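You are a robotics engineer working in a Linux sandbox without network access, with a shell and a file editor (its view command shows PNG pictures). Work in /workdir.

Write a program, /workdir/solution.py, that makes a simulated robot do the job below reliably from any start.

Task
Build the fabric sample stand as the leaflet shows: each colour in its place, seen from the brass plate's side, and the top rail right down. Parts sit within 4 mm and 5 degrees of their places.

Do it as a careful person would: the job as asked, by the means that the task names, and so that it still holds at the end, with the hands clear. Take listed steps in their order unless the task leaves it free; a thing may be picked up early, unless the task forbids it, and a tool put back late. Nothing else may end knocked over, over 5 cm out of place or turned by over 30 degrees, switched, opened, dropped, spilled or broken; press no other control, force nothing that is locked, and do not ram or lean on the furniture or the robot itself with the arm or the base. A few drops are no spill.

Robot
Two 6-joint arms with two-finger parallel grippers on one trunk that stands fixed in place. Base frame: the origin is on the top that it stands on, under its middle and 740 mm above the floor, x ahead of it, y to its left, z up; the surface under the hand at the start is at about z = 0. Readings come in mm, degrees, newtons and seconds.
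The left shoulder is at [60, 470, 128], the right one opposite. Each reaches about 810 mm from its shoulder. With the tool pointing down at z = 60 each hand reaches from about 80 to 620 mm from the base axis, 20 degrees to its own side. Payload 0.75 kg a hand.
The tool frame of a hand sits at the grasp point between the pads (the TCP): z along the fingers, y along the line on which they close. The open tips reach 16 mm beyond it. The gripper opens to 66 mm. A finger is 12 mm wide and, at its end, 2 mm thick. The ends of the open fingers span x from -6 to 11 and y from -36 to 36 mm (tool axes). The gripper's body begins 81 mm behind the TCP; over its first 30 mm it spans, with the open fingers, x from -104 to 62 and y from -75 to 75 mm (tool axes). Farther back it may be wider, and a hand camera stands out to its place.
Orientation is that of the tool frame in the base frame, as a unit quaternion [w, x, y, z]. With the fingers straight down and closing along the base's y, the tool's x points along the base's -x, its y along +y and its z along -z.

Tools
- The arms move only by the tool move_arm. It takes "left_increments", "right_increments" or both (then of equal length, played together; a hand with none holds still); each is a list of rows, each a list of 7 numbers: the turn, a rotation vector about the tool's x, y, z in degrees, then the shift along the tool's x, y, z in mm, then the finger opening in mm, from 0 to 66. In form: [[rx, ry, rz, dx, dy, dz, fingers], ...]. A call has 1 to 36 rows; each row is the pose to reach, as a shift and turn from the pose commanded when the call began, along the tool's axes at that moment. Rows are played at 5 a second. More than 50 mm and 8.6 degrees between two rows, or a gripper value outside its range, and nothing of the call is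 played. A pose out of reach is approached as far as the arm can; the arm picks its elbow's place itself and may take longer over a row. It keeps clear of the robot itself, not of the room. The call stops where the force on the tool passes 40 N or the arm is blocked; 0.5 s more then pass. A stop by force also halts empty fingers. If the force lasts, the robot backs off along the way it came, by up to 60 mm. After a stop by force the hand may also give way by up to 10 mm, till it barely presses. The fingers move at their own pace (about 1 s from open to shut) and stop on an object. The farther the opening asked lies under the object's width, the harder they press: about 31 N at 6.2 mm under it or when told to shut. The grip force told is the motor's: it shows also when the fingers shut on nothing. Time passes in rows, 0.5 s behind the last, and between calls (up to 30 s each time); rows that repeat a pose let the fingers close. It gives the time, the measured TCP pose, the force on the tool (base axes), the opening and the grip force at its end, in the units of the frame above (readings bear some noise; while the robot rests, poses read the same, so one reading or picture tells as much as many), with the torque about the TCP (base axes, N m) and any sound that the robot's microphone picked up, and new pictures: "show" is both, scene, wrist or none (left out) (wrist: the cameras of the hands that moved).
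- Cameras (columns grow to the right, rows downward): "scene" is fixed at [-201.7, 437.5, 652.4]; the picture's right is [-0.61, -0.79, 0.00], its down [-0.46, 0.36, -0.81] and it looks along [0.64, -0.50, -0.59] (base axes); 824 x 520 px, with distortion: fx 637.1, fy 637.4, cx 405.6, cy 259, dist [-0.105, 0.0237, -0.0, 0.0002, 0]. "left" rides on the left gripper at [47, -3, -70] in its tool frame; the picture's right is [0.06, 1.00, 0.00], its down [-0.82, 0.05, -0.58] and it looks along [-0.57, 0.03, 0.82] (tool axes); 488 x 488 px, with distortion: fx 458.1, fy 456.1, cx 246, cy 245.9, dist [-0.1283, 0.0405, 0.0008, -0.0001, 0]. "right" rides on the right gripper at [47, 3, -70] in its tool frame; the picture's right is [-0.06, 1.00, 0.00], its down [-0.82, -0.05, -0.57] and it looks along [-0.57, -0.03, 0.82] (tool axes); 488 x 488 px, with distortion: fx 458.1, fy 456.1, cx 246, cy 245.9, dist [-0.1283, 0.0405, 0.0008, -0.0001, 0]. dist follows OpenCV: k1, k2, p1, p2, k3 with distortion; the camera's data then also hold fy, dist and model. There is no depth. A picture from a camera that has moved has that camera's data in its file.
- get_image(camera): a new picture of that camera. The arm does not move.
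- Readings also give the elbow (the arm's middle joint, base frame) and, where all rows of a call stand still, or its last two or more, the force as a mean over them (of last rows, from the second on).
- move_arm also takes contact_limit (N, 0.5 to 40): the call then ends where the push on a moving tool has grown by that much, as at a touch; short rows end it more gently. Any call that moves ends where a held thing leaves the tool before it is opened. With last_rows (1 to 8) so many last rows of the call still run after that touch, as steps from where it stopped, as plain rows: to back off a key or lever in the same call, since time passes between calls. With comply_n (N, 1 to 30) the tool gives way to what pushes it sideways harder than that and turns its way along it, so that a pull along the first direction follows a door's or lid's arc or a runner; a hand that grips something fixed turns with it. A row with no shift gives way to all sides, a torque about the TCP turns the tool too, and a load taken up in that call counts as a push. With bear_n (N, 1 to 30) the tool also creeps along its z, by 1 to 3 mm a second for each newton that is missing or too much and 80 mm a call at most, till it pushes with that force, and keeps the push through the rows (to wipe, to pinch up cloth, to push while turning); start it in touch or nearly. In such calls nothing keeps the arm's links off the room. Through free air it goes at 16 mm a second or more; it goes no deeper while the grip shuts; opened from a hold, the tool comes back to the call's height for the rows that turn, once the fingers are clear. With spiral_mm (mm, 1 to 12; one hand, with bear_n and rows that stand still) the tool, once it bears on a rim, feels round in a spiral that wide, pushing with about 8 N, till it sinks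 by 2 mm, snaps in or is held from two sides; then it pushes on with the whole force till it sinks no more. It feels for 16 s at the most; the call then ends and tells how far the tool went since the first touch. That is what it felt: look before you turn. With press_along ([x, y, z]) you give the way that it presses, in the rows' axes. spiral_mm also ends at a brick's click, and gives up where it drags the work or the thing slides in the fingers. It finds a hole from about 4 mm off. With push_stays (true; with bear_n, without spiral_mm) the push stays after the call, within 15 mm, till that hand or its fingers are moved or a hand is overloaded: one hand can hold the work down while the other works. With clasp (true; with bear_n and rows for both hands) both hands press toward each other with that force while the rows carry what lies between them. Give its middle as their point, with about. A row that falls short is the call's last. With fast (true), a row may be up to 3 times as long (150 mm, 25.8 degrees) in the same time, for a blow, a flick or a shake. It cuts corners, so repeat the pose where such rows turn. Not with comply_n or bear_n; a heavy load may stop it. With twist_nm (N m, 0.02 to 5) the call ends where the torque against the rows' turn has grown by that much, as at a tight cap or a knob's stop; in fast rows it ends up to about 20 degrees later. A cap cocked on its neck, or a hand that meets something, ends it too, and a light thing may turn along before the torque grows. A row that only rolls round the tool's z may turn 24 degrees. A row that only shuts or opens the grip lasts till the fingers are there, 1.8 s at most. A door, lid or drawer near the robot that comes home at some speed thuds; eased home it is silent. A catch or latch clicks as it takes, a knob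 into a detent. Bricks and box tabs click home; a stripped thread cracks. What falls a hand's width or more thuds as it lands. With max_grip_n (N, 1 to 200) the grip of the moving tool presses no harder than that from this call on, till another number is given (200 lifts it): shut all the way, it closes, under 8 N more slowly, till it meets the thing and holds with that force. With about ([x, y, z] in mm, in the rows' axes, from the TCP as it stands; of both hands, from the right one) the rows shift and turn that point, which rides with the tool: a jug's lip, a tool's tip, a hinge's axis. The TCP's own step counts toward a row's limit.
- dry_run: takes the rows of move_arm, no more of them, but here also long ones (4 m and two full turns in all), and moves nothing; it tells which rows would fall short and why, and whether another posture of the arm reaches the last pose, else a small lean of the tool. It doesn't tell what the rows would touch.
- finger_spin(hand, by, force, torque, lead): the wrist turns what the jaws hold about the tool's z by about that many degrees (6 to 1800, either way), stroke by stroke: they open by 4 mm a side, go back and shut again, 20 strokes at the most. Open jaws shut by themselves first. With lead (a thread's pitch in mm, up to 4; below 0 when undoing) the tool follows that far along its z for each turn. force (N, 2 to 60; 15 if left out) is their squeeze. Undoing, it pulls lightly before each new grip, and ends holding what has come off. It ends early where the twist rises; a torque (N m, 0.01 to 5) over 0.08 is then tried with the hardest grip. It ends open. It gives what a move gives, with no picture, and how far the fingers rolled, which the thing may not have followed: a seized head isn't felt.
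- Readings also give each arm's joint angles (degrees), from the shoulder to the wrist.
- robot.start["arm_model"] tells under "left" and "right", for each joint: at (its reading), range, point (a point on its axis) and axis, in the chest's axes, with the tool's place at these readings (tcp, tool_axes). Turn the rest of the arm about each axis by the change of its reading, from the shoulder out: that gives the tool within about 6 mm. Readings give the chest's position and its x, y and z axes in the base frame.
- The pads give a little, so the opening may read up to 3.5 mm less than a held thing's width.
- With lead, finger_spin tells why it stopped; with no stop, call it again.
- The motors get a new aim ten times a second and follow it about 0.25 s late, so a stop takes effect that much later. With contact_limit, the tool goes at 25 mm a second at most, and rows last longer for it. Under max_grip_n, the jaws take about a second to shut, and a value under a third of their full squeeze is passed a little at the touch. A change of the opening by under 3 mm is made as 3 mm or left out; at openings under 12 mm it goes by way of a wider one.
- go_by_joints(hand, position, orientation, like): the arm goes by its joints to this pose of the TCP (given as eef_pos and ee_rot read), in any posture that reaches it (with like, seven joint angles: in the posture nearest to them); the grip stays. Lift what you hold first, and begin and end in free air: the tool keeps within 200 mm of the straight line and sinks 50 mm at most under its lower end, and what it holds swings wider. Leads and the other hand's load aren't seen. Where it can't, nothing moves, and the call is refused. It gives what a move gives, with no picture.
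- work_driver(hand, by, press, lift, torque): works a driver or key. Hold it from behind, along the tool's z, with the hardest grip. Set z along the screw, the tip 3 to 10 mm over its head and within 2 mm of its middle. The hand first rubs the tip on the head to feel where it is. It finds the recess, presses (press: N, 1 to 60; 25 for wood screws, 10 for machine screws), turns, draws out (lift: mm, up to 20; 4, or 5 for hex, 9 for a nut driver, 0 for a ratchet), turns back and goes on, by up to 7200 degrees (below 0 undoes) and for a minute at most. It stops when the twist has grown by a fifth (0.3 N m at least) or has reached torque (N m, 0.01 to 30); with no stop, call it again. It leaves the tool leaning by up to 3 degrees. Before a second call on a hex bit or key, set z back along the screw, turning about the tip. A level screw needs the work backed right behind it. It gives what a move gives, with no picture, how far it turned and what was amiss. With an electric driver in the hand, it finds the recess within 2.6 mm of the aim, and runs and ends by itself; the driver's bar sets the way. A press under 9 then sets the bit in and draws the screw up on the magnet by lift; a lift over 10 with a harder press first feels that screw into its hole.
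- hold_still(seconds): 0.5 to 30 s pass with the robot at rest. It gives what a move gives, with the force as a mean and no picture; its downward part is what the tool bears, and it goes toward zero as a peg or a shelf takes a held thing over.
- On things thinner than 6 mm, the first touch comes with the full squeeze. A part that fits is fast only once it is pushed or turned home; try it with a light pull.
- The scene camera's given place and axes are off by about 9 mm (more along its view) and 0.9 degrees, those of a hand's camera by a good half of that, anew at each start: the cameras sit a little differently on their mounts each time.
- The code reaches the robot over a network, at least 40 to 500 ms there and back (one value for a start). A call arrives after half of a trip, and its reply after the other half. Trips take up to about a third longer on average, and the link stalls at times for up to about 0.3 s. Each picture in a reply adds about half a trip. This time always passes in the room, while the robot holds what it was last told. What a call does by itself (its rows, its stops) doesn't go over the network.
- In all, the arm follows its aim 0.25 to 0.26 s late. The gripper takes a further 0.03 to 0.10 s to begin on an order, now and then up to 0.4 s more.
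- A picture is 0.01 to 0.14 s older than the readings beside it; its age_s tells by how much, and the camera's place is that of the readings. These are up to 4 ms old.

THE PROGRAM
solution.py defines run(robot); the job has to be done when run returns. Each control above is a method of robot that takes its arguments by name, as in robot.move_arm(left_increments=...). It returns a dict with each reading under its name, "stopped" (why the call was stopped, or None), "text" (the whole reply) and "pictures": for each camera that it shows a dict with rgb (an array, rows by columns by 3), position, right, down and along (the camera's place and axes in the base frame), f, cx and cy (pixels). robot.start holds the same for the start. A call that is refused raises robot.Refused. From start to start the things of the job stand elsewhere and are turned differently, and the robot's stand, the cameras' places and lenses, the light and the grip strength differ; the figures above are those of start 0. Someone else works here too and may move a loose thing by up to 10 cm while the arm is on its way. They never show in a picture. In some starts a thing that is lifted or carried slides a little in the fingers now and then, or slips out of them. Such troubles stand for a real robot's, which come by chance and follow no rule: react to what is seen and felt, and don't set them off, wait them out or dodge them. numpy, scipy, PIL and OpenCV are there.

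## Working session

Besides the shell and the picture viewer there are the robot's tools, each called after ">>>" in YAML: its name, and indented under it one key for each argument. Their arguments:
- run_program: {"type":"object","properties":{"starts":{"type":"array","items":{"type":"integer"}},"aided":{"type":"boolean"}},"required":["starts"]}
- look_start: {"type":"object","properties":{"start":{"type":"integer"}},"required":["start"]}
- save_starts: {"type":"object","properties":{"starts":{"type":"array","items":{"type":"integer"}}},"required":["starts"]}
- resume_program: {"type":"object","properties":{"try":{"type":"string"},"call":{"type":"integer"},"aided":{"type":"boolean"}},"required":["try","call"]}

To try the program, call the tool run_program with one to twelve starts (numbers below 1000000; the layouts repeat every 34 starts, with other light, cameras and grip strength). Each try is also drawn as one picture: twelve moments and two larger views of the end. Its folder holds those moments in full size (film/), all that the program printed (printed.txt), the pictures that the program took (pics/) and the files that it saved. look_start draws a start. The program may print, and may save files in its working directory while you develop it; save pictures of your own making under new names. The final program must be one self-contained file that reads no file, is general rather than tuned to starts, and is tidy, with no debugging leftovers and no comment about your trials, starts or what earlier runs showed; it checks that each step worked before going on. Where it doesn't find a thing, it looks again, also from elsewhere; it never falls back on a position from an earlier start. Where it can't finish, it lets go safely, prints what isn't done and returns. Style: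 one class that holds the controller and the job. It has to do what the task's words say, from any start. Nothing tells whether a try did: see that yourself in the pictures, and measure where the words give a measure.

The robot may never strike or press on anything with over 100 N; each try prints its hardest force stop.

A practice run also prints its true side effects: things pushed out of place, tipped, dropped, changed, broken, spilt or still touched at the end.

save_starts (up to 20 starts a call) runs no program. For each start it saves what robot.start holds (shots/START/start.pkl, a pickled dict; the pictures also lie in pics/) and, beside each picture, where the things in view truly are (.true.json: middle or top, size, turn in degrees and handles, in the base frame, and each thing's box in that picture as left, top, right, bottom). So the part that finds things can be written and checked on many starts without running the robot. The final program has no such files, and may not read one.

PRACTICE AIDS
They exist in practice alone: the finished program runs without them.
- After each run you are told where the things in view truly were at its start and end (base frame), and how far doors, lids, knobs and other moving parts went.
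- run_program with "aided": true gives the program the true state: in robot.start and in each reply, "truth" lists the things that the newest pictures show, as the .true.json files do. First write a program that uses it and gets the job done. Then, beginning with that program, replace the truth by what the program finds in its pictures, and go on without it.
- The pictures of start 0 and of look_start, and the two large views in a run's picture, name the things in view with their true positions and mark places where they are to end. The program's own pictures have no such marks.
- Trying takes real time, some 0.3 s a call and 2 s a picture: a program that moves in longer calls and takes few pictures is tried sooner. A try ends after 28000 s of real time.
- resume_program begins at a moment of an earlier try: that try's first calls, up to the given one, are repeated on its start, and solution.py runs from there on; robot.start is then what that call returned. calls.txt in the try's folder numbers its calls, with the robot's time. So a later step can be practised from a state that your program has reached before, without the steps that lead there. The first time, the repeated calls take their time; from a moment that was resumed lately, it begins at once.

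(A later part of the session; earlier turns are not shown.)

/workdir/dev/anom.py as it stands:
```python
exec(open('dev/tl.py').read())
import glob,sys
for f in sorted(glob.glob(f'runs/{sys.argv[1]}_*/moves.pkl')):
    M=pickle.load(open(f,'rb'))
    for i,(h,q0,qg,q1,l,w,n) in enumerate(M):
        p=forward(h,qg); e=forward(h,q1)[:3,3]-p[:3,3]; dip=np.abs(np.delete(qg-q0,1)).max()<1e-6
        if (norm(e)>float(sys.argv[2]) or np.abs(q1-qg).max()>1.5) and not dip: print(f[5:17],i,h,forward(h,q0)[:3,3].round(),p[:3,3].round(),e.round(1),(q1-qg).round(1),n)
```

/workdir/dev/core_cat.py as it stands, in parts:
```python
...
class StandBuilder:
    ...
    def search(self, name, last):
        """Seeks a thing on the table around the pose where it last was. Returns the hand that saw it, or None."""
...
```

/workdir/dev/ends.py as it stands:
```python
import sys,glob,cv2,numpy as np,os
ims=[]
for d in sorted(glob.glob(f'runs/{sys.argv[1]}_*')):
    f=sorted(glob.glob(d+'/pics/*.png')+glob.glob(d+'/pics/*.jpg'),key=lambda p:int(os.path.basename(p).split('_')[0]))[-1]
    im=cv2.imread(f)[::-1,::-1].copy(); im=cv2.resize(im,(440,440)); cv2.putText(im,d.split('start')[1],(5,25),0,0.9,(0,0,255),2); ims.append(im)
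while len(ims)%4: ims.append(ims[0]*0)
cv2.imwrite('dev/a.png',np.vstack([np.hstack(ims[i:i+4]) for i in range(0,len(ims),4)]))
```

```bash
cd /workdir && grep -n "PLAN\|TAKE\|ROUTE\|RECOV\|STOP\|HEARD\|VANT" runs/042_start209/out.txt | cut -c1-200 | head -50; python3 dev/anom.py 042 9; cat src/c_vision.py
```

```text
2:[104 t0 c5] PLAN post 3 left lean 45 [0.  0.7] to [ 337. -115.   12.    0.    0.    0.] fall 0.0
3:[105 t294 c5] STOPPED left None [] [0.3, 1.2, 5.0]
7:[115 t317 c6] TAKE post 3 True 21.0 [-0.   0.2 -1.2  0.2  0.   0. ]
33:[146 t0 c13] PLAN post 2 left lean 35 [0.  0.8] to [337. -48.  12.   0.   0.   0.] fall 0.0
37:[153 t402 c13] TAKE post 2 True 21.0 [ 0.   1.6 -0.4  0.1  0.  -0. ]
64:[188 t0 c21] PLAN post 1 left lean 25 [0.  0.9] to [337.  20.  12.   0.   0.  -0.] fall 0.0
68:[195 t487 c21] TAKE post 1 True 21.0 [ 0.   1.  -0.3  0.2  0.   0. ]
94:[231 t0 c31] PLAN post 0 left lean 25 [0.  0.9] to [337.  88.  12.   0.   0.  -0.] fall 0.0
98:[239 t570 c32] TAKE post 0 True 21.0 [ 0.  -1.  -0.2 -0.4  0.   0. ]
120:[258 t0 c41] PLAN right tile 1 right lean 30 [-0.  -0.9] to [338.  54.  34.   0.   0.  -0.] fall 72.0
124:[266 t637 c41] TAKE right tile 1 True 10.9 [-0.   0.1  0.5  0.1 -0.  -0. ]
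152:[289 t706 c50] PLAN left tile 2 left lean 30 [0.  0.9] to [338. -14.  34.   0.   0.   0.] fall 72.0
156:[297 t731 c51] TAKE left tile 2 True 10.9 [0.  0.3 1.1 0.  0.  0. ]
184:[323 t0 c61] PLAN left tile 0 left lean 40 [0.  0.8] to [338. -82.  34.   0.   0.   0.] fall 80.0
188:[333 t821 c62] TAKE left tile 0 True 11.1 [-0.  -0.4  1.3 -0.  -0.   0. ]
210:[359 t894 c68] HEARD heard: thud
217:[362 t901 c70] PLAN right tile 3 right lean 0 [-0. -1.] to [ 338. -150.   34.    0.    0.   -0.] fall 44.0
221:[370 t924 c71] TAKE right tile 3 True 10.9 [ 0.   0.3 -0.7  0.3 -0.  -0. ]
249:[392 t988 c78] PLAN left tile 3 left lean 10 [0. 1.] to [339.  54.  91.   0.   0.   0.] fall 3.0
253:[401 t1012 c78] TAKE left tile 3 True 10.9 [-0.  -0.5  0.4  0.1 -0.  -0. ]
281:[424 t1074 c88] PLAN right tile 2 right lean 20 [-0.  -0.9] to [339. -14.  91.   0.   0.   0.] fall 11.0
285:[433 t1100 c88] TAKE right tile 2 True 10.9 [ 0.  -1.4 -0.6 -0.5  0.   0. ]
313:[464 t0 c100] PLAN right tile 0 right lean 10 [-0. -1.] to [339. -82.  91.   0.   0.   0.] fall 0.0
317:[471 t1211 c100] TAKE right tile 0 True 10.9 [ 0.   0.5  1.3 -0.  -0.  -0. ]
345:[497 t0 c110] PLAN left tile 1 left lean 0 [0. 1.] to [190.  20.   0.   0.   0.   0.] fall 0.0
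349:[504 t1293 c110] TAKE left tile 1 True 10.9 [ 0.  -0.   0.4 -0.2 -0.   0. ]
359:[515 t1333 c115] PLAN left tile 1 right lean 0 [-0. -1.] to [ 338. -150.   91.    0.    0.    0.] fall 0.0
363:[523 t1360 c116] TAKE left tile 1 True 10.9 [ 0.  -0.9 -0.1 -0.1  0.   0. ]
387:[541 t1407 c123] PLAN rail right lean 10 [-0. -1.] to [339. -48. 148.   0.   0.   0.] fall 0.0
391:[550 t1428 c124] TAKE rail True 33.6 [ 0.   0.9  0.1  0.2 -0.  -0. ]
042_start209 0 left [ 335. -150.  194.] [477. 310. 182.] [  1.5   0.4 -27.5] [-1.   2.5  3.3  4.1 -2.3 -6.6] 31

    # ------------------------------------------------------------------ seeing

    def view(self, hand):
        """A new picture of a hand's camera, with its edges sorted by direction."""
        still = {hand + "_increments": [[0, 0, 0, 0, 0, 0, self.arms[hand].gap]]}
        picture = self.read(self.robot.move_arm(**still, show="wrist"))["pictures"][hand]
        light = cv2.GaussianBlur(picture["rgb"].astype(np.float32), (0, 0), 0.6) + 25
        image = shades(np.log(light))
        soft = cv2.GaussianBlur(image, (0, 0), 1.0)
        dx, dy = cv2.Sobel(soft, -1, 1, 0) / 8, cv2.Sobel(soft, -1, 0, 1) / 8
        tensor = (dx * dx - dy * dy).sum(-1) + 2j * (dx * dy).sum(-1)
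        gradient = np.sqrt(tensor) * 4000
        edges = cv2.Canny(np.int16(gradient.real), np.int16(gradient.imag), 45, 90, L2gradient=True) > 0
        gaps = [cv2.distanceTransform(np.uint8(~edges | (np.cos(np.angle(tensor) - k * np.pi / 4) < 0.75)),
                                      cv2.DIST_L2, 3) for k in range(8)]
        return SimpleNamespace(**vars(self.arms[hand].lens), light=light, gaps=np.array(gaps),
                               colours=cv2.GaussianBlur(image, (0, 0), 1.5))

    def visible(self, view, points, margin=4):
        """Which points lie in the picture with nothing of the model in front of them."""
        eye = self.pose(view.eye)
        inside = put(inv(eye), points)
        pixels = project(view, inside)
        clear = (inside[:, 2] > 30) & (pixels > margin).all(1) & (pixels < view.size - 1 - margin).all(1)
        bodies = [(self.shape(name), self.pose(name), -0.4) for name in self.parts()]
        for hand, arm in self.arms.items():
            palm, *fingers = self.hand_bodies(self.pose(hand), arm.opening)
            bodies += [(*body, 1.5) for body in fingers + [palm] * (view.eye != hand + " eye")]
        for shape, pose, slack in bodies:
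            back = inv(pose)
            clear[clear] = ~shadowed(shape.planes, put(back, points[clear]), put(back, eye[:3, 3]),
                                     slack - shape.rounding / 2)
        return clear

    def outline(self, view, names):
        """Samples on the visible edges of these things, some pixels apart."""
        eye, rows = self.pose(view.eye), []
        for owner, name in enumerate(names):
            shape, pose = self.shape(name), self.pose(name)
            sight = put(inv(pose), eye[:3, 3]) - shape.points
            facing = np.einsum("nfk,nk->nf", shape.faces, unit(sight))
            rim = (facing.max(1) > 0) & (facing.min(1) <= 0)
            crease = (facing.min(1) > 0.25) & shape.sharp & (shape.rounding == 0)
            across = np.cross(shape.along, unit(sight))
            spacing = shape.step * norm(across, axis=1) * view.focus[0] / norm(sight, axis=1)
            across = unit(across) * np.sign((across * shape.faces.sum(1)).sum(1, keepdims=True))
            keep = (rim | crease) & (np.diff(np.floor(np.cumsum(spacing) / 7), prepend=0) > 0)
            points = shape.points + shape.rounding * across
            end = (self.nodes[name].kind == "rail") & (np.abs(shape.along[:, 1]) < 0.5)
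            rows.append(np.c_[points, shape.along, put(pose, points), rim, end, np.full(len(rim), owner)][keep])
        rows = np.vstack(rows)
        rows = rows[self.visible(view, rows[:, 6:9])]
        return SimpleNamespace(names=names, local=rows[:, :3], along=rows[:, 3:6], rim=rows[:, 9] > 0,
                               end=rows[:, 10] > 0, owner=rows[:, 11].astype(int))

    def linearise(self, view, samples):
        """The samples' pixels and normals, and how the state moves them along those normals."""
        back = inv(self.pose(view.eye))
        poses = np.array([self.pose(name) for name in samples.names])[samples.owner]
        points = np.einsum("nij,nj->ni", poses[:, :3, :3], samples.local) + poses[:, :3, 3]
        pixels = project(view, put(back, points))
        flow = np.stack([project(view, put(back, points + d)) - pixels for d in np.eye(3) * 0.01], -1) / 0.01
        normals = unit(np.einsum("nij,njk,nk->ni", flow, poses[:, :3, :3], samples.along))[:, ::-1] * (1, -1)
        push = np.einsum("ni,nij->nj", normals, flow)
        wrench = np.c_[push, np.cross(points, push)]
        rates, own = np.zeros((len(points), len(self.state))), self.twists(view.eye)
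        for owner, name in enumerate(samples.names):
            rates[samples.owner == owner] = wrench[samples.owner == owner] @ (self.twists(name) - own)
        return points, pixels, normals, rates

    def guesses(self, view, samples):
        """Different states that bring the model near to the picture's edges, by random searches in its uncertainty."""
        points, _, normals, rates = self.linearise(view, samples)
        doubt = math.sqrt(np.percentile(((rates @ self.spread) * rates).sum(1), 80))
        if doubt < 2.5:
            yield self.state
            return
        moves = self.twists(samples.names[0]) - self.twists(view.eye)
        values, vectors = np.linalg.eigh(moves @ self.spread @ moves.T)
        roots = np.sqrt(np.maximum(values, 1e-12))
        prior, modes, changes = self.state, (vectors * roots).T, self.spread @ moves.T @ (vectors / roots)
        some = slice(None, None, len(points) // 150 + 1)
        back = inv(self.pose(view.eye))
        flows = (modes[:, None, :3] + np.cross(modes[:, None, 3:], points[some])) @ back[:3, :3].T
        points, normals, taken = put(back, points[some]), normals[some], []
        for _ in range(3):
            tries = self.random.normal(0, 1.2, (4000, 6))
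            for cap in np.geomspace(np.clip(doubt / 2, 4, 12), 2.5, 6):
                pixels = project(view, points + np.tensordot(tries, flows, 1))
                cost = np.minimum(edge_gaps(view, pixels, normals) / cap, 1).mean(1) + 0.004 * (tries ** 2).sum(1)
                cost += sum((((pixels - earlier) * normals).sum(-1) ** 2).mean(1) < 5 for earlier in taken)
                best = tries[np.argsort(cost)[:40]]
                a, b, c = best[self.random.integers(40, size=(3, 800))]
                tries = np.vstack([best, a + (b - c) * self.random.uniform(0.1, 0.6, (800, 1))])
            taken.append(pixels[cost.argmin()])
            yield prior + changes @ best[0]

    def edges_near(self, view, pixels, normals, reach):
        """The sharp edge nearest to each sample along its normal: its pixel, and whether there is one."""
        steps = np.arange(-reach - 4, reach + 4.1, 0.5)
        lines = pixels[:, None] + steps[:, None] * normals[:, None]
        sideways = normals[:, None, ::-1] * (1, -1)
        profile = np.mean([cv2.remap(view.light, np.float32(lines + k * sideways), None, cv2.INTER_LINEAR,
                                     borderMode=cv2.BORDER_REPLICATE) for k in (-3, -1.5, 0, 1.5, 3)], 0)
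        profile = shades(profile / profile.mean(1, keepdims=True))
        narrow, wide = profile[:, 8:-4] - profile[:, 4:-8], profile[:, 12:] - profile[:, :-12]
        strength = ((narrow - wide / 3) * unit(narrow)).sum(-1)
        before, here, after = strength[:, :-2], strength[:, 1:-1], strength[:, 2:]
        offsets = steps[7:-7] + 0.25 * (before - after) / np.minimum(before - 2 * here + after, -1e-6)
        merit = np.where((here > before) & (here >= after) & (here > 0.018),
                         np.sqrt(here.clip(0)) * np.exp(-(steps[7:-7] / reach) ** 2), 0)
        choice = np.arange(len(pixels)), merit.argmax(1)
        found = merit[choice] > 0
        return pixels + (offsets[choice] * found)[:, None] * normals, found

    def refine(self, view, samples, prior):
        """Moves the state onto the nearest edges. Returns its new uncertainty, and which samples lie on an edge."""
        for reach in (6, 4, 3, 2):
            points, pixels, normals, rates = self.linearise(view, samples)
            targets, found = self.edges_near(view, pixels, normals, reach)
            noise = np.hypot(1, 0.25 * view.focus[0] / norm(points - self.pose(view.eye)[:3, 3], axis=1))
            noise[points[:, 2] < 1.5] *= 4
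            start, gaps, rates = self.state, ((targets - pixels) * normals).sum(1) / noise, rates / noise[:, None]
            for _ in range(3):
                misses = gaps - rates @ (self.state - start)
                weighted = rates.T * (found / (1 + (2.5 * misses / reach) ** 2) ** 2)
                gain = np.linalg.solve(np.eye(len(prior)) + self.spread @ weighted @ rates, self.spread)
                self.state = prior + gain @ (weighted @ (gaps + rates @ (start - prior)))
        found &= ~samples.end | (edge_gaps(view, pixels, normals) < 3)
        return (gain + gain.T) / 2, found & (np.abs(gaps - rates @ (self.state - start)) < 0.9)

    def fit(self, view, names, least=0.5):
        """Updates the model from a picture of these things; tells for each the share of its outline found.

        The update is dropped if less than the least share of all their outlines is found.
        The rail's ends count apart, since its long edges match wherever it lies along them.
        """
        def share(chosen):
            ends = chosen & samples.end
            return good[chosen].sum() / max(chosen.sum(), 8) * (good[ends].sum() + 1) / (ends.sum() + 1)

        prior, samples = self.state, self.outline(view, names)
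        best = prior, self.spread, dict.fromkeys(names, 0.0)
        for guess in self.guesses(view, samples) if len(samples.owner) >= 12 else ():
            self.state = guess
            samples = self.outline(view, names)
            if samples.rim.sum() < 8:
                continue
            spread, good = self.refine(view, samples, prior)
            if good[samples.rim].mean() > least:
                least = good[samples.rim].mean() + 0.04
                shares = {name: share(samples.rim & (samples.owner == owner)) for owner, name in enumerate(names)}
                best = self.state, spread, shares
            if least > 0.94:
                break
        self.state, self.spread, shares = best
        return shares

    def agreement(self, view, name, move):
        """How well the picture shows a thing's edges, if it were moved in this way."""
        self.nudge(name, move)
        samples = self.outline(view, [name])
        _, pixels, normals, _ = self.linearise(view, samples)
        self.nudge(name, inv(move))
        return (1 - edge_gaps(view, pixels, normals).clip(0.5, 4) / 2) @ (samples.rim * (1 + 2 * samples.end))

    def centre(self, view, name):
        """Slides the model's rail along itself to where its ends are seen."""
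        prior = self.state.copy(), self.spread.copy()
        self.loosen(name, (1, 0, 3, 3, 1, 1))
        self.fit(view, [name])
        best = max((shift(y=along) for along in range(-120, 121, 2)), key=lambda move: self.agreement(view, name, move))
        self.state, self.spread = prior
        self.nudge(name, best)

    def tint(self, view, name):
        """The colour of a tile's top or face, whichever is seen more squarely, relative to the table around it."""
        shape, pose, eye = self.shape(name), self.pose(name), self.pose(view.eye)
        middle = (shape.high + shape.low) / 2
        sight = (put(inv(pose), eye[:3, 3]) - middle) * (1, 0, 1)
        side = np.where(np.abs(sight) == np.abs(sight).max(), np.sign(sight), self.random.uniform(-0.6, 0.6, (200, 3)))
        table = (pose[:3, 3] + self.random.uniform(-150, 150, (600, 3))) * (1, 1, 0)
        medians = []
        for points in (put(pose, middle + side * (shape.high - middle)), table):
            seen = self.visible(view, points)
            points = put(inv(eye), points[seen] if seen.any() else points)
            medians.append(np.median(pick(view.colours, project(view, points)), 0))
        return medians[0] - medians[1]

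    def relief(self, points):
        """The heights of the base and the racks at these points of the table."""
        heights = np.zeros(len(points))
        for name in self.parts():
            if self.nodes[name].parent is None and self.pose(name)[2, 3] > -9:
                high = self.shape(name).high
                heights[(np.abs(put(inv(self.pose(name)), points)[:, :2]) < high[:2]).all(1)] = high[2]
        return heights

    def likeness(self, view, name, table):
        """How well each pixel has a thing's colour, leaving out known things of that colour."""
        back, tint = inv(self.pose(view.eye)), self.nodes[name].tint
        wood = np.median(pick(view.colours, project(view, put(back, table))), 0)
        likeness = np.exp(-(((view.colours - wood - tint) / (0.25 + 0.4 * norm(tint)) * (0.6, 1, 1)) ** 2).sum(-1))
        for other in self.parts():
            corners = put(back @ self.pose(other), self.shape(other).box)
            if norm(self.nodes[other].tint - tint) < 0.1 and self.pose(other)[2, 3] > -9 and corners[:, 2].min() > 30:
                cv2.fillConvexPoly(likeness, cv2.convexHull(np.int32(project(view, corners))), 0)
        return likeness

    def sweep(self, view, name, rest, around, yaws):
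        """The likeliest poses of a thing that rests in this way, by the edges and the colours along its top's rim."""
        eye, corners = np.float32(self.pose(view.eye)), put(rest, self.shape(name).box)
        low, high = corners.min(0), corners.max(0)
        counts = np.clip((high - low)[1::-1] / 18, 4, 9).astype(int)
        rim, out = [], []
        for axis, side in itertools.product((0, 1), (0, 1)):
            for share in (np.arange(counts[axis]) + 0.5) / counts[axis]:
                rim.append(np.r_[low[:2] + (high - low)[:2] * np.roll((side, share), axis), high[2]])
                out.append(np.eye(3)[axis] * (2 * side - 1))
        grid = np.mgrid[-200:201:4, -200:201:4, 0:1].reshape(3, -1).T + np.r_[around[:2], 0.0]
        table = grid[self.visible(view, grid)]
        likeness = self.likeness(view, name, table if len(table) else grid)
        plain = 1 - 0.7 * np.median(likeness)
        grid[:, 2] = self.relief(grid) * (rest[2, 2] < 0.5)
        grid = grid[self.visible(view, grid, -60)]
        grid = grid[clearance(self.shapes["backdrop"].planes, put(inv(self.pose("base")), grid + (0, 0, 2))) > 25]
        found = []
        for yaw in yaws:
            spin = np.float32(turn(2, yaw))
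            points, normals = np.float32(grid[:, None] + put(spin, np.array(rim))), put(spin, np.float32(out))
            beside = points + 5 * normals
            beside[..., 2] -= high[2] * (((eye[:3, 3] - points) * normals).sum(-1) > 0)
            pixels, inner, outer, ahead = (project(view, put(inv(eye), place)) for place in (
                points, points - 4.5 * normals, beside, points + np.cross(normals, np.float32([0, 0, 1]))))
            contrast = pick(likeness, inner) * ((1 - 0.7 * pick(likeness, outer)) / plain).clip(0, 1)
            near = (1 - edge_gaps(view, pixels, (pixels - ahead)[..., ::-1] * (-1, 1)) / 7).clip(0.25) * contrast
            score = (near * ((pixels > 0) & (pixels < view.size)).all(-1)).mean(1)
            found += [(score[i], shift(*grid[i]) @ turn(2, yaw) @ rest) for i in np.argsort(-score)[:3]]
        best = []
        for score, pose in sorted(found, key=lambda entry: -entry[0]):
            if all(np.abs(coords(inv(pose) @ other)).max() > 14 for _, other in best):
                best.append((score, pose))
        return best[:4]
```

```bash
cd /workdir && cat > dev/t64.py <<'E'
import re,glob,collections
C=collections.Counter(); T=collections.Counter(); S=0;N=0
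for f in sorted(glob.glob('runs/03[7-9]_*/out.txt')+glob.glob('runs/042_*/out.txt')):
    last=None;N+=1
    for l in open(f):
        m=re.search(r'PLAN (.*tile.*) (left|right) lean (\d+) .* to \[(.*)\] fall (.*)',l)
        if m:
            z=float(m[4].split()[2]); last=(z,float(m[5]),int(m[3])); C[last]+=1
        if 'thud' in l: T[last]+=1
for k in sorted(C): print(k,C[k],T[k])
print(N)
E
python3 dev/t64.py
```

```text
(0.0, 0.0, 0) 16 0
(0.0, 0.0, 10) 1 0
(33.0, 44.0, 0) 9 0
(33.0, 48.0, 0) 1 0
(33.0, 60.0, 10) 4 0
(33.0, 68.0, 20) 2 0
(33.0, 72.0, 30) 4 0
(33.0, 76.0, 40) 2 0
(33.0, 80.0, 40) 3 0
(34.0, 44.0, 0) 17 0
(34.0, 48.0, 0) 1 0
(34.0, 56.0, 10) 2 0
(34.0, 60.0, 10) 9 0
(34.0, 68.0, 20) 8 0
(34.0, 72.0, 30) 37 0
(34.0, 76.0, 30) 1 0
(34.0, 76.0, 40) 31 1
(34.0, 80.0, 30) 2 1
(34.0, 80.0, 40) 13 1
(90.0, 0.0, 0) 12 0
(90.0, 0.0, 10) 13 0
(90.0, 3.0, 10) 3 0
(90.0, 7.0, 0) 2 0
(90.0, 11.0, 20) 5 0
(90.0, 15.0, 30) 11 0
(90.0, 19.0, 40) 2 0
(90.0, 23.0, 40) 3 0
(91.0, 0.0, 0) 17 0
(91.0, 0.0, 10) 19 0
(91.0, 3.0, 0) 1 0
(91.0, 3.0, 10) 18 0
(91.0, 11.0, 10) 1 0
(91.0, 11.0, 20) 21 0
(91.0, 15.0, 30) 10 0
(91.0, 19.0, 40) 5 0
(91.0, 23.0, 40) 2 0
37
```

```bash
cd /workdir && cat src/[a-z]_*.py > solution.py && python3 -m py_compile solution.py && python3 -m pyflakes solution.py 2>/dev/null; awk 'length>120' solution.py; wc -l solution.py; cp solution.py dev/final_043.py
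```

```text
1384 solution.py
```

>>> run_program:
  starts: [300,301,302,303,304,305,306,307,308,309,310,311]

```text
start 300: the program ran to its end; ended at 1450 s after 571 calls; force stops 0; side effects: none; picture: runs/043_start300/film.png
truly, at the start (base frame, mm): grooved post middle [475.0, 321.0, 81.0], turned -74.0 degrees; grooved post middle [488.0, 275.0, 81.0], turned -74.0 degrees; grooved post middle [502.0, 229.0, 81.0], turned -74.0 degrees; grooved post middle [515.0, 183.0, 81.0], turned -74.0 degrees; grooved post middle [529.0, 137.0, 81.0], turned -74.0 degrees; fabric tile middle [277.0, -304.0, 34.0], turned -82.0 degrees; fabric tile middle [272.0, 238.0, 34.0], turned -100.0 degrees; fabric tile middle [178.0, 255.0, 34.0], turned -100.0 degrees; fabric tile middle [372.0, -291.0, 34.0], turned -82.0 degrees; fabric tile middle [319.0, 230.0, 34.0], turned -100.0 degrees; fabric tile middle [325.0, -298.0, 34.0], turned -82.0 degrees; fabric tile middle [229.0, -310.0, 34.0], turned -82.0 degrees; fabric tile middle [225.0, 247.0, 34.0], turned -100.0 degrees; top rail middle [446.0, -263.0, 10.0], turned -94.0 degrees; tile holder middle [301.0, -301.0, 10.0], turned -82.0 degrees; tile holder middle [249.0, 242.0, 10.0], turned -100.0 degrees
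truly, at the end (base frame, mm): grooved post middle [335.0, -186.0, 85.0], turned -90.0 degrees; grooved post middle [335.0, -118.0, 85.0], turned -90.0 degrees; grooved post middle [335.0, -50.0, 85.0], turned -90.0 degrees; grooved post middle [335.0, 18.0, 85.0], turned -90.0 degrees; grooved post middle [335.0, 86.0, 85.0], turned -89.0 degrees; fabric tile middle [335.0, 52.0, 62.0], turned -90.0 degrees; fabric tile middle [335.0, -16.0, 62.0], turned -90.0 degrees; fabric tile middle [335.0, -84.0, 62.0], turned -90.0 degrees; fabric tile middle [335.0, -152.0, 62.0], turned -90.0 degrees; fabric tile middle [336.0, 52.0, 119.0], turned -90.0 degrees; fabric tile middle [335.0, -15.0, 119.0], turned -90.0 degrees; fabric tile middle [335.0, -84.0, 119.0], turned -90.0 degrees; fabric tile middle [336.0, -152.0, 119.0], turned -90.0 degrees; top rail middle [336.0, -49.0, 159.0], turned -90.0 degrees; tile holder middle [298.0, -302.0, 10.0], turned -82.0 degrees; tile holder middle [249.0, 242.0, 10.0], turned -100.0 degrees
The stand is built.

start 301: the program ran to its end; ended at 1485 s after 509 calls; force stops 0; side effects: none; picture: runs/043_start301/film.png
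truly, at the start (base frame, mm): grooved post middle [460.0, 381.0, 81.0], turned -99.0 degrees; grooved post middle [453.0, 334.0, 81.0], turned -99.0 degrees; grooved post middle [445.0, 286.0, 81.0], turned -99.0 degrees; grooved post middle [438.0, 239.0, 81.0], turned -99.0 degrees; grooved post middle [430.0, 191.0, 81.0], turned -99.0 degrees; fabric tile middle [255.0, -265.0, 34.0], turned -76.0 degrees; fabric tile middle [283.0, 248.0, 34.0], turned -96.0 degrees; fabric tile middle [188.0, 258.0, 34.0], turned -96.0 degrees; fabric tile middle [348.0, -242.0, 34.0], turned -76.0 degrees; fabric tile middle [331.0, 243.0, 34.0], turned -96.0 degrees; fabric tile middle [302.0, -253.0, 34.0], turned -76.0 degrees; fabric tile middle [208.0, -276.0, 34.0], turned -76.0 degrees; fabric tile middle [236.0, 253.0, 34.0], turned -96.0 degrees; top rail middle [425.0, -239.0, 10.0], turned -87.0 degrees; model drawer middle [340.0, 563.0, 10.0], turned -90.0 degrees; model vase middle [263.0, 572.0, 19.0], turned -90.0 degrees
truly, at the end (base frame, mm): grooved post middle [285.0, -136.0, 85.0], turned -90.0 degrees; grooved post middle [285.0, -68.0, 85.0], turned -90.0 degrees; grooved post middle [285.0, 0.0, 85.0], turned -90.0 degrees; grooved post middle [285.0, 68.0, 85.0], turned -90.0 degrees; grooved post middle [285.0, 136.0, 85.0], turned -90.0 degrees; fabric tile middle [285.0, 102.0, 62.0], turned -91.0 degrees; fabric tile middle [284.0, 34.0, 62.0], turned -90.0 degrees; fabric tile middle [285.0, -34.0, 62.0], turned -90.0 degrees; fabric tile middle [285.0, -102.0, 62.0], turned -90.0 degrees; fabric tile middle [284.0, 102.0, 119.0], turned -90.0 degrees; fabric tile middle [285.0, 34.0, 119.0], turned -90.0 degrees; fabric tile middle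 [285.0, -34.0, 119.0], turned -90.0 degrees; fabric tile middle [285.0, -102.0, 119.0], turned -90.0 degrees; top rail middle [285.0, 1.0, 159.0], turned -90.0 degrees; tile holder middle [278.0, -259.0, 10.0], turned -76.0 degrees; tile holder middle [260.0, 251.0, 10.0], turned -96.0 degrees
The stand is built.

start 302: the program ran to its end; ended at 1471 s after 594 calls; force stops 0; side effects: none; picture: runs/043_start302/film.png
truly, at the start (base frame, mm): grooved post middle [505.0, 320.0, 81.0], turned -82.0 degrees; grooved post middle [511.0, 273.0, 81.0], turned -82.0 degrees; grooved post middle [518.0, 225.0, 81.0], turned -82.0 degrees; grooved post middle [525.0, 178.0, 81.0], turned -82.0 degrees; grooved post middle [532.0, 130.0, 81.0], turned -82.0 degrees; fabric tile middle [217.0, -365.0, 34.0], turned -79.0 degrees; fabric tile middle [225.0, 230.0, 34.0], turned -126.0 degrees; fabric tile middle [311.0, -347.0, 34.0], turned -79.0 degrees; fabric tile middle [263.0, 201.0, 34.0], turned -126.0 degrees; fabric tile middle [264.0, -356.0, 34.0], turned -79.0 degrees; fabric tile middle [170.0, -374.0, 34.0], turned -79.0 degrees; fabric tile middle [186.0, 258.0, 34.0], turned -126.0 degrees; top rail middle [443.0, -309.0, 10.0], turned -96.0 degrees; tile holder middle [240.0, -361.0, 10.0], turned -79.0 degrees; model vase middle [313.0, 522.0, 19.0], turned -90.0 degrees; model window middle [467.0, 625.0, 76.0], turned -90.0 degrees
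truly, at the end (base frame, mm): grooved post middle [335.0, -186.0, 85.0], turned -90.0 degrees; grooved post middle [335.0, -118.0, 85.0], turned -90.0 degrees; grooved post middle [335.0, -50.0, 85.0], turned -90.0 degrees; grooved post middle [335.0, 18.0, 85.0], turned -90.0 degrees; grooved post middle [335.0, 86.0, 85.0], turned -90.0 degrees; fabric tile middle [335.0, 52.0, 62.0], turned -90.0 degrees; fabric tile middle [335.0, -16.0, 62.0], turned -90.0 degrees; fabric tile middle [335.0, -84.0, 62.0], turned -90.0 degrees; fabric tile middle [335.0, -152.0, 62.0], turned -90.0 degrees; fabric tile middle [335.0, 52.0, 119.0], turned -90.0 degrees; fabric tile middle [335.0, -16.0, 119.0], turned -90.0 degrees; fabric tile middle [335.0, -83.0, 119.0], turned 90.0 degrees; fabric tile middle [335.0, -152.0, 119.0], turned -90.0 degrees; top rail middle [336.0, -49.0, 159.0], turned -90.0 degrees; tile holder middle [241.0, -360.0, 10.0], turned -79.0 degrees; model vase middle [313.0, 522.0, 19.0], turned -90.0 degrees
The stand is built.

start 303: the program ran to its end; ended at 1602 s after 622 calls; force stops 0; side effects: none; picture: runs/043_start303/film.png
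truly, at the start (base frame, mm): grooved post middle [483.0, 338.0, 81.0], turned -71.0 degrees; grooved post middle [499.0, 293.0, 81.0], turned -71.0 degrees; grooved post middle [515.0, 248.0, 81.0], turned -71.0 degrees; grooved post middle [530.0, 202.0, 81.0], turned -71.0 degrees; grooved post middle [546.0, 157.0, 81.0], turned -71.0 degrees; fabric tile middle [207.0, -350.0, 34.0], turned -86.0 degrees; fabric tile middle [298.0, 232.0, 34.0], turned -104.0 degrees; fabric tile middle [205.0, 255.0, 34.0], turned -104.0 degrees; fabric tile middle [303.0, -343.0, 34.0], turned -86.0 degrees; fabric tile middle [345.0, 221.0, 34.0], turned -104.0 degrees; fabric tile middle [255.0, -347.0, 34.0], turned -86.0 degrees; fabric tile middle [159.0, -354.0, 34.0], turned -86.0 degrees; fabric tile middle [251.0, 244.0, 34.0], turned -104.0 degrees; top rail middle [464.0, -138.0, 10.0], turned -83.0 degrees; tile holder middle [231.0, -348.0, 10.0], turned -86.0 degrees; tile holder middle [275.0, 238.0, 10.0], turned -104.0 degrees
truly, at the end (base frame, mm): grooved post middle [335.0, -186.0, 85.0], turned -90.0 degrees; grooved post middle [335.0, -118.0, 85.0], turned -90.0 degrees; grooved post middle [335.0, -50.0, 85.0], turned -90.0 degrees; grooved post middle [335.0, 18.0, 85.0], turned -90.0 degrees; grooved post middle [335.0, 86.0, 85.0], turned -90.0 degrees; fabric tile middle [335.0, 52.0, 62.0], turned -90.0 degrees; fabric tile middle [335.0, -16.0, 62.0], turned -90.0 degrees; fabric tile middle [335.0, -84.0, 62.0], turned -90.0 degrees; fabric tile middle [335.0, -151.0, 62.0], turned -90.0 degrees; fabric tile middle [334.0, 53.0, 119.0], turned -90.0 degrees; fabric tile middle [335.0, -15.0, 119.0], turned -89.0 degrees; fabric tile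 middle [335.0, -83.0, 119.0], turned -89.0 degrees; fabric tile middle [335.0, -151.0, 119.0], turned -90.0 degrees; top rail middle [336.0, -49.0, 159.0], turned -90.0 degrees; tile holder middle [231.0, -348.0, 10.0], turned -86.0 degrees; model vase middle [313.0, 522.0, 19.0], turned -90.0 degrees
The stand is built.

start 304: the program ran to its end; ended at 1439 s after 572 calls; force stops 0; side effects: none; picture: runs/043_start304/film.png
truly, at the start (base frame, mm): grooved post middle [438.0, 376.0, 81.0], turned -76.0 degrees; grooved post middle [449.0, 330.0, 81.0], turned -76.0 degrees; grooved post middle [461.0, 283.0, 81.0], turned -76.0 degrees; grooved post middle [472.0, 236.0, 81.0], turned -76.0 degrees; grooved post middle [484.0, 190.0, 81.0], turned -76.0 degrees; fabric tile middle [199.0, -281.0, 34.0], turned -63.0 degrees; fabric tile middle [127.0, 245.0, 34.0], turned -85.0 degrees; fabric tile middle [285.0, -238.0, 34.0], turned -63.0 degrees; fabric tile middle [270.0, 258.0, 34.0], turned -85.0 degrees; fabric tile middle [242.0, -260.0, 34.0], turned -63.0 degrees; fabric tile middle [156.0, -302.0, 34.0], turned -63.0 degrees; fabric tile middle [174.0, 249.0, 34.0], turned -85.0 degrees; top rail middle [391.0, -83.0, 10.0], turned -94.0 degrees; tile holder middle [221.0, -270.0, 10.0], turned -63.0 degrees; tile holder middle [198.0, 252.0, 10.0], turned -85.0 degrees; post holder middle [461.0, 283.0, 14.0], turned -76.0 degrees
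truly, at the end (base frame, mm): grooved post middle [285.0, -136.0, 85.0], turned -90.0 degrees; grooved post middle [285.0, -68.0, 85.0], turned -90.0 degrees; grooved post middle [285.0, 0.0, 85.0], turned -90.0 degrees; grooved post middle [285.0, 68.0, 85.0], turned -90.0 degrees; grooved post middle [285.0, 136.0, 85.0], turned -90.0 degrees; fabric tile middle [285.0, 102.0, 62.0], turned -90.0 degrees; fabric tile middle [285.0, 34.0, 62.0], turned -90.0 degrees; fabric tile middle [285.0, -34.0, 62.0], turned -90.0 degrees; fabric tile middle [286.0, -102.0, 62.0], turned -91.0 degrees; fabric tile middle [285.0, 102.0, 119.0], turned -89.0 degrees; fabric tile middle [286.0, 34.0, 119.0], turned -90.0 degrees; fabric tile middle [286.0, -34.0, 119.0], turned -90.0 degrees; fabric tile middle [286.0, -102.0, 119.0], turned -90.0 degrees; top rail middle [285.0, 1.0, 159.0], turned -90.0 degrees; tile holder middle [222.0, -270.0, 10.0], turned -64.0 degrees; tile holder middle [200.0, 252.0, 10.0], turned -84.0 degrees
The stand is built.

start 305: the program ran to its end; ended at 1599 s after 594 calls; force stops 0; side effects: none; picture: runs/043_start305/film.png
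truly, at the start (base frame, mm): grooved post middle [513.0, 313.0, 81.0], turned -84.0 degrees; grooved post middle [518.0, 265.0, 81.0], turned -84.0 degrees; grooved post middle [523.0, 218.0, 81.0], turned -84.0 degrees; grooved post middle [529.0, 170.0, 81.0], turned -84.0 degrees; grooved post middle [534.0, 122.0, 81.0], turned -84.0 degrees; fabric tile middle [266.0, -312.0, 34.0], turned -82.0 degrees; fabric tile middle [307.0, 223.0, 34.0], turned -109.0 degrees; fabric tile middle [216.0, 254.0, 34.0], turned -109.0 degrees; fabric tile middle [361.0, -299.0, 34.0], turned -82.0 degrees; fabric tile middle [353.0, 208.0, 34.0], turned -109.0 degrees; fabric tile middle [314.0, -305.0, 34.0], turned -82.0 degrees; fabric tile middle [219.0, -319.0, 34.0], turned -82.0 degrees; fabric tile middle [262.0, 239.0, 34.0], turned -109.0 degrees; top rail middle [460.0, -178.0, 10.0], turned -78.0 degrees; tile holder middle [290.0, -309.0, 10.0], turned -82.0 degrees; tile holder middle [285.0, 231.0, 10.0], turned -109.0 degrees
truly, at the end (base frame, mm): grooved post middle [335.0, -186.0, 85.0], turned -90.0 degrees; grooved post middle [335.0, -118.0, 85.0], turned -89.0 degrees; grooved post middle [335.0, -50.0, 85.0], turned -90.0 degrees; grooved post middle [335.0, 18.0, 85.0], turned -90.0 degrees; grooved post middle [335.0, 86.0, 85.0], turned -90.0 degrees; fabric tile middle [335.0, 52.0, 62.0], turned -90.0 degrees; fabric tile middle [335.0, -16.0, 62.0], turned -90.0 degrees; fabric tile middle [335.0, -83.0, 62.0], turned -90.0 degrees; fabric tile middle [335.0, -151.0, 62.0], turned -89.0 degrees; fabric tile middle [335.0, 53.0, 119.0], turned -90.0 degrees; fabric tile middle [335.0, -16.0, 119.0], turned -89.0 degrees; fabric tile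 middle [334.0, -83.0, 119.0], turned -90.0 degrees; fabric tile middle [335.0, -151.0, 119.0], turned -90.0 degrees; top rail middle [335.0, -49.0, 159.0], turned -90.0 degrees; tile holder middle [289.0, -309.0, 10.0], turned -82.0 degrees; model vase middle [313.0, 522.0, 19.0], turned -90.0 degrees
The stand is built.

start 306: the program ran to its end; ended at 1819 s after 789 calls; force stops 0; side effects: none; picture: runs/043_start306/film.png
truly, at the start (base frame, mm): grooved post middle [587.0, 254.0, 81.0], turned -115.0 degrees; grooved post middle [567.0, 210.0, 81.0], turned -115.0 degrees; grooved post middle [547.0, 166.0, 81.0], turned -115.0 degrees; grooved post middle [527.0, 123.0, 81.0], turned -115.0 degrees; grooved post middle [507.0, 79.0, 81.0], turned -115.0 degrees; fabric tile middle [305.0, -394.0, 34.0], turned -111.0 degrees; fabric tile middle [375.0, 188.0, 34.0], turned -105.0 degrees; fabric tile middle [283.0, 214.0, 34.0], turned -105.0 degrees; fabric tile middle [395.0, -428.0, 34.0], turned -111.0 degrees; fabric tile middle [422.0, 176.0, 34.0], turned -105.0 degrees; fabric tile middle [350.0, -411.0, 34.0], turned -111.0 degrees; fabric tile middle [260.0, -377.0, 34.0], turned -111.0 degrees; fabric tile middle [329.0, 201.0, 34.0], turned -105.0 degrees; top rail middle [468.0, -136.0, 10.0], turned 85.0 degrees; sample stand base middle [335.0, -100.0, 17.0], turned -90.0 degrees; model drawer middle [390.0, 463.0, 10.0], turned -90.0 degrees
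truly, at the end (base frame, mm): grooved post middle [335.0, -236.0, 85.0], turned -90.0 degrees; grooved post middle [335.0, -168.0, 85.0], turned -90.0 degrees; grooved post middle [335.0, -100.0, 85.0], turned -90.0 degrees; grooved post middle [335.0, -32.0, 85.0], turned -90.0 degrees; grooved post middle [335.0, 36.0, 85.0], turned -90.0 degrees; fabric tile middle [335.0, 2.0, 62.0], turned -90.0 degrees; fabric tile middle [335.0, -65.0, 62.0], turned -90.0 degrees; fabric tile middle [335.0, -133.0, 62.0], turned -90.0 degrees; fabric tile middle [335.0, -202.0, 62.0], turned -90.0 degrees; fabric tile middle [336.0, 2.0, 119.0], turned -90.0 degrees; fabric tile middle [336.0, -65.0, 119.0], turned -90.0 degrees; fabric tile middle [336.0, -133.0, 119.0], turned -90.0 degrees; fabric tile middle [336.0, -202.0, 119.0], turned -90.0 degrees; top rail middle [336.0, -99.0, 159.0], turned 90.0 degrees; model vase middle [313.0, 472.0, 19.0], turned -90.0 degrees; tile holder middle [327.0, -403.0, 10.0], turned -111.0 degrees
The stand is built.

start 307: the program ran to its end; ended at 1638 s after 720 calls; force stops 0; side effects: none; picture: runs/043_start307/film.png
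truly, at the start (base frame, mm): grooved post middle [578.0, 267.0, 81.0], turned -112.0 degrees; grooved post middle [559.0, 222.0, 81.0], turned -112.0 degrees; grooved post middle [541.0, 178.0, 81.0], turned -112.0 degrees; grooved post middle [523.0, 133.0, 81.0], turned -112.0 degrees; grooved post middle [505.0, 89.0, 81.0], turned -112.0 degrees; fabric tile middle [211.0, -354.0, 34.0], turned -100.0 degrees; fabric tile middle [276.0, 145.0, 34.0], turned -88.0 degrees; fabric tile middle [180.0, 142.0, 34.0], turned -88.0 degrees; fabric tile middle [305.0, -370.0, 34.0], turned -100.0 degrees; fabric tile middle [324.0, 146.0, 34.0], turned -88.0 degrees; fabric tile middle [258.0, -362.0, 34.0], turned -100.0 degrees; fabric tile middle [163.0, -346.0, 34.0], turned -100.0 degrees; fabric tile middle [228.0, 144.0, 34.0], turned -88.0 degrees; top rail middle [451.0, -226.0, 10.0], turned -87.0 degrees; sample stand base middle [335.0, -100.0, 17.0], turned -90.0 degrees; model drawer middle [390.0, 463.0, 10.0], turned -90.0 degrees
truly, at the end (base frame, mm): grooved post middle [335.0, -236.0, 85.0], turned -90.0 degrees; grooved post middle [335.0, -168.0, 85.0], turned -90.0 degrees; grooved post middle [335.0, -100.0, 85.0], turned -90.0 degrees; grooved post middle [335.0, -32.0, 85.0], turned -90.0 degrees; grooved post middle [335.0, 36.0, 85.0], turned -90.0 degrees; fabric tile middle [336.0, 3.0, 62.0], turned -90.0 degrees; fabric tile middle [336.0, -66.0, 62.0], turned -90.0 degrees; fabric tile middle [335.0, -134.0, 62.0], turned -89.0 degrees; fabric tile middle [335.0, -202.0, 62.0], turned -90.0 degrees; fabric tile middle [335.0, 3.0, 119.0], turned -90.0 degrees; fabric tile middle [335.0, -65.0, 119.0], turned -89.0 degrees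; fabric tile middle [336.0, -134.0, 119.0], turned -90.0 degrees; fabric tile middle [335.0, -202.0, 119.0], turned -90.0 degrees; top rail middle [336.0, -99.0, 159.0], turned -90.0 degrees; tile holder middle [234.0, -358.0, 10.0], turned -100.0 degrees; model lampshade middle [308.0, 533.0, 14.0], turned -90.0 degrees
The stand is built.

start 308: the program ran to its end; ended at 1416 s after 561 calls; force stops 0; side effects: none; picture: runs/043_start308/film.png
truly, at the start (base frame, mm): grooved post middle [509.0, 309.0, 81.0], turned -79.0 degrees; grooved post middle [518.0, 262.0, 81.0], turned -79.0 degrees; grooved post middle [527.0, 214.0, 81.0], turned -79.0 degrees; grooved post middle [536.0, 167.0, 81.0], turned -79.0 degrees; grooved post middle [545.0, 120.0, 81.0], turned -79.0 degrees; fabric tile middle [282.0, -296.0, 34.0], turned -90.0 degrees; fabric tile middle [309.0, 240.0, 34.0], turned -66.0 degrees; fabric tile middle [221.0, 202.0, 34.0], turned -66.0 degrees; fabric tile middle [378.0, -295.0, 34.0], turned -90.0 degrees; fabric tile middle [353.0, 259.0, 34.0], turned -66.0 degrees; fabric tile middle [330.0, -295.0, 34.0], turned -90.0 degrees; fabric tile middle [234.0, -296.0, 34.0], turned -90.0 degrees; fabric tile middle [265.0, 221.0, 34.0], turned -66.0 degrees; top rail middle [453.0, -282.0, 10.0], turned -97.0 degrees; tile holder middle [306.0, -296.0, 10.0], turned -90.0 degrees; model drawer middle [390.0, 513.0, 10.0], turned -90.0 degrees
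truly, at the end (base frame, mm): grooved post middle [335.0, -186.0, 85.0], turned -90.0 degrees; grooved post middle [335.0, -118.0, 85.0], turned -90.0 degrees; grooved post middle [335.0, -50.0, 85.0], turned -90.0 degrees; grooved post middle [335.0, 18.0, 85.0], turned -90.0 degrees; grooved post middle [335.0, 86.0, 85.0], turned -90.0 degrees; fabric tile middle [335.0, 52.0, 62.0], turned -90.0 degrees; fabric tile middle [335.0, -16.0, 62.0], turned -90.0 degrees; fabric tile middle [335.0, -84.0, 62.0], turned -90.0 degrees; fabric tile middle [335.0, -152.0, 62.0], turned -89.0 degrees; fabric tile middle [335.0, 52.0, 119.0], turned -90.0 degrees; fabric tile middle [335.0, -16.0, 119.0], turned -90.0 degrees; fabric tile middle [334.0, -84.0, 119.0], turned -90.0 degrees; fabric tile middle [335.0, -152.0, 119.0], turned -90.0 degrees; top rail middle [335.0, -49.0, 159.0], turned -90.0 degrees; tile holder middle [306.0, -296.0, 10.0], turned -90.0 degrees; model vase middle [313.0, 522.0, 19.0], turned -90.0 degrees
The stand is built.

start 309: the program ran to its end; ended at 1478 s after 571 calls; force stops 0; side effects: none; picture: runs/043_start309/film.png
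truly, at the start (base frame, mm): grooved post middle [477.0, 391.0, 81.0], turned -96.0 degrees; grooved post middle [472.0, 344.0, 81.0], turned -96.0 degrees; grooved post middle [468.0, 296.0, 81.0], turned -96.0 degrees; grooved post middle [463.0, 248.0, 81.0], turned -96.0 degrees; grooved post middle [458.0, 200.0, 81.0], turned -96.0 degrees; fabric tile middle [259.0, -265.0, 34.0], turned -123.0 degrees; fabric tile middle [284.0, 239.0, 34.0], turned -95.0 degrees; fabric tile middle [188.0, 248.0, 34.0], turned -95.0 degrees; fabric tile middle [340.0, -317.0, 34.0], turned -123.0 degrees; fabric tile middle [332.0, 235.0, 34.0], turned -95.0 degrees; fabric tile middle [299.0, -291.0, 34.0], turned -123.0 degrees; fabric tile middle [219.0, -239.0, 34.0], turned -123.0 degrees; fabric tile middle [236.0, 243.0, 34.0], turned -95.0 degrees; top rail middle [424.0, -185.0, 10.0], turned -93.0 degrees; tile holder middle [279.0, -278.0, 10.0], turned -123.0 degrees; post holder middle [468.0, 296.0, 14.0], turned -96.0 degrees
truly, at the end (base frame, mm): grooved post middle [285.0, -136.0, 85.0], turned -90.0 degrees; grooved post middle [285.0, -68.0, 85.0], turned -90.0 degrees; grooved post middle [285.0, 0.0, 85.0], turned -90.0 degrees; grooved post middle [285.0, 68.0, 85.0], turned -90.0 degrees; grooved post middle [285.0, 136.0, 85.0], turned -90.0 degrees; fabric tile middle [285.0, 103.0, 62.0], turned -90.0 degrees; fabric tile middle [285.0, 34.0, 62.0], turned -90.0 degrees; fabric tile middle [285.0, -34.0, 62.0], turned -90.0 degrees; fabric tile middle [285.0, -102.0, 62.0], turned -90.0 degrees; fabric tile middle [285.0, 103.0, 119.0], turned -90.0 degrees; fabric tile middle [285.0, 34.0, 119.0], turned -90.0 degrees; fabric tile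 middle [285.0, -33.0, 119.0], turned -90.0 degrees; fabric tile middle [285.0, -102.0, 119.0], turned -90.0 degrees; top rail middle [285.0, 1.0, 159.0], turned -90.0 degrees; tile holder middle [277.0, -277.0, 10.0], turned -122.0 degrees; tile holder middle [261.0, 241.0, 10.0], turned -95.0 degrees
The stand is built.

start 310: the program ran to its end; ended at 1442 s after 566 calls; force stops 0; side effects: none; picture: runs/043_start310/film.png
truly, at the start (base frame, mm): grooved post middle [550.0, 263.0, 81.0], turned -98.0 degrees; grooved post middle [543.0, 215.0, 81.0], turned -98.0 degrees; grooved post middle [537.0, 168.0, 81.0], turned -98.0 degrees; grooved post middle [530.0, 120.0, 81.0], turned -98.0 degrees; grooved post middle [524.0, 73.0, 81.0], turned -98.0 degrees; fabric tile middle [265.0, -335.0, 34.0], turned -97.0 degrees; fabric tile middle [328.0, 158.0, 34.0], turned -113.0 degrees; fabric tile middle [240.0, 196.0, 34.0], turned -113.0 degrees; fabric tile middle [360.0, -346.0, 34.0], turned -97.0 degrees; fabric tile middle [372.0, 139.0, 34.0], turned -113.0 degrees; fabric tile middle [313.0, -341.0, 34.0], turned -97.0 degrees; fabric tile middle [217.0, -330.0, 34.0], turned -97.0 degrees; fabric tile middle [284.0, 177.0, 34.0], turned -113.0 degrees; top rail middle [466.0, -249.0, 10.0], turned -91.0 degrees; sample stand base middle [335.0, -100.0, 17.0], turned -90.0 degrees; tile holder middle [306.0, 168.0, 10.0], turned -113.0 degrees
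truly, at the end (base frame, mm): grooved post middle [335.0, -236.0, 85.0], turned -90.0 degrees; grooved post middle [335.0, -168.0, 85.0], turned -90.0 degrees; grooved post middle [335.0, -100.0, 85.0], turned -90.0 degrees; grooved post middle [335.0, -32.0, 85.0], turned -90.0 degrees; grooved post middle [335.0, 36.0, 85.0], turned -90.0 degrees; fabric tile middle [335.0, 2.0, 62.0], turned -90.0 degrees; fabric tile middle [335.0, -66.0, 62.0], turned -90.0 degrees; fabric tile middle [335.0, -134.0, 62.0], turned -90.0 degrees; fabric tile middle [335.0, -202.0, 62.0], turned -90.0 degrees; fabric tile middle [335.0, 3.0, 119.0], turned -91.0 degrees; fabric tile middle [335.0, -65.0, 119.0], turned -90.0 degrees; fabric tile middle [336.0, -134.0, 119.0], turned -90.0 degrees; fabric tile middle [335.0, -202.0, 119.0], turned -91.0 degrees; top rail middle [336.0, -99.0, 159.0], turned -90.0 degrees; tile holder middle [289.0, -338.0, 10.0], turned -96.0 degrees; model vase middle [313.0, 472.0, 19.0], turned -90.0 degrees
The stand is built.

start 311: the program ran to its end; ended at 1447 s after 593 calls; force stops 0; side effects: none; picture: runs/043_start311/film.png
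truly, at the start (base frame, mm): grooved post middle [475.0, 321.0, 81.0], turned -85.0 degrees; grooved post middle [479.0, 274.0, 81.0], turned -85.0 degrees; grooved post middle [483.0, 226.0, 81.0], turned -85.0 degrees; grooved post middle [487.0, 178.0, 81.0], turned -85.0 degrees; grooved post middle [491.0, 130.0, 81.0], turned -85.0 degrees; fabric tile middle [233.0, -319.0, 34.0], turned -114.0 degrees; fabric tile middle [255.0, 218.0, 34.0], turned -116.0 degrees; fabric tile middle [169.0, 260.0, 34.0], turned -116.0 degrees; fabric tile middle [320.0, -358.0, 34.0], turned -114.0 degrees; fabric tile middle [298.0, 197.0, 34.0], turned -116.0 degrees; fabric tile middle [277.0, -338.0, 34.0], turned -114.0 degrees; fabric tile middle [189.0, -299.0, 34.0], turned -114.0 degrees; fabric tile middle [212.0, 239.0, 34.0], turned -116.0 degrees; top rail middle [478.0, -161.0, 10.0], turned -90.0 degrees; tile holder middle [255.0, -329.0, 10.0], turned -114.0 degrees; model vase middle [313.0, 522.0, 19.0], turned -90.0 degrees
truly, at the end (base frame, mm): grooved post middle [335.0, -186.0, 85.0], turned -90.0 degrees; grooved post middle [335.0, -118.0, 85.0], turned -90.0 degrees; grooved post middle [335.0, -50.0, 85.0], turned -90.0 degrees; grooved post middle [335.0, 18.0, 85.0], turned -90.0 degrees; grooved post middle [335.0, 86.0, 85.0], turned -90.0 degrees; fabric tile middle [335.0, 52.0, 62.0], turned -89.0 degrees; fabric tile middle [335.0, -16.0, 62.0], turned -90.0 degrees; fabric tile middle [335.0, -84.0, 62.0], turned -90.0 degrees; fabric tile middle [336.0, -152.0, 62.0], turned -90.0 degrees; fabric tile middle [335.0, 52.0, 119.0], turned -89.0 degrees; fabric tile middle [335.0, -15.0, 119.0], turned -90.0 degrees; fabric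 tile middle [335.0, -83.0, 119.0], turned -90.0 degrees; fabric tile middle [336.0, -152.0, 119.0], turned -90.0 degrees; top rail middle [335.0, -48.0, 159.0], turned -90.0 degrees; tile holder middle [253.0, -328.0, 10.0], turned -114.0 degrees; model vase middle [313.0, 522.0, 19.0], turned -90.0 degrees
The stand is built.
```

```bash
cd /workdir && python3 dev/ends.py 043; cat runs/043_*/printed.txt | sort | uniq -c
```

```text
     12 The stand is built.
```

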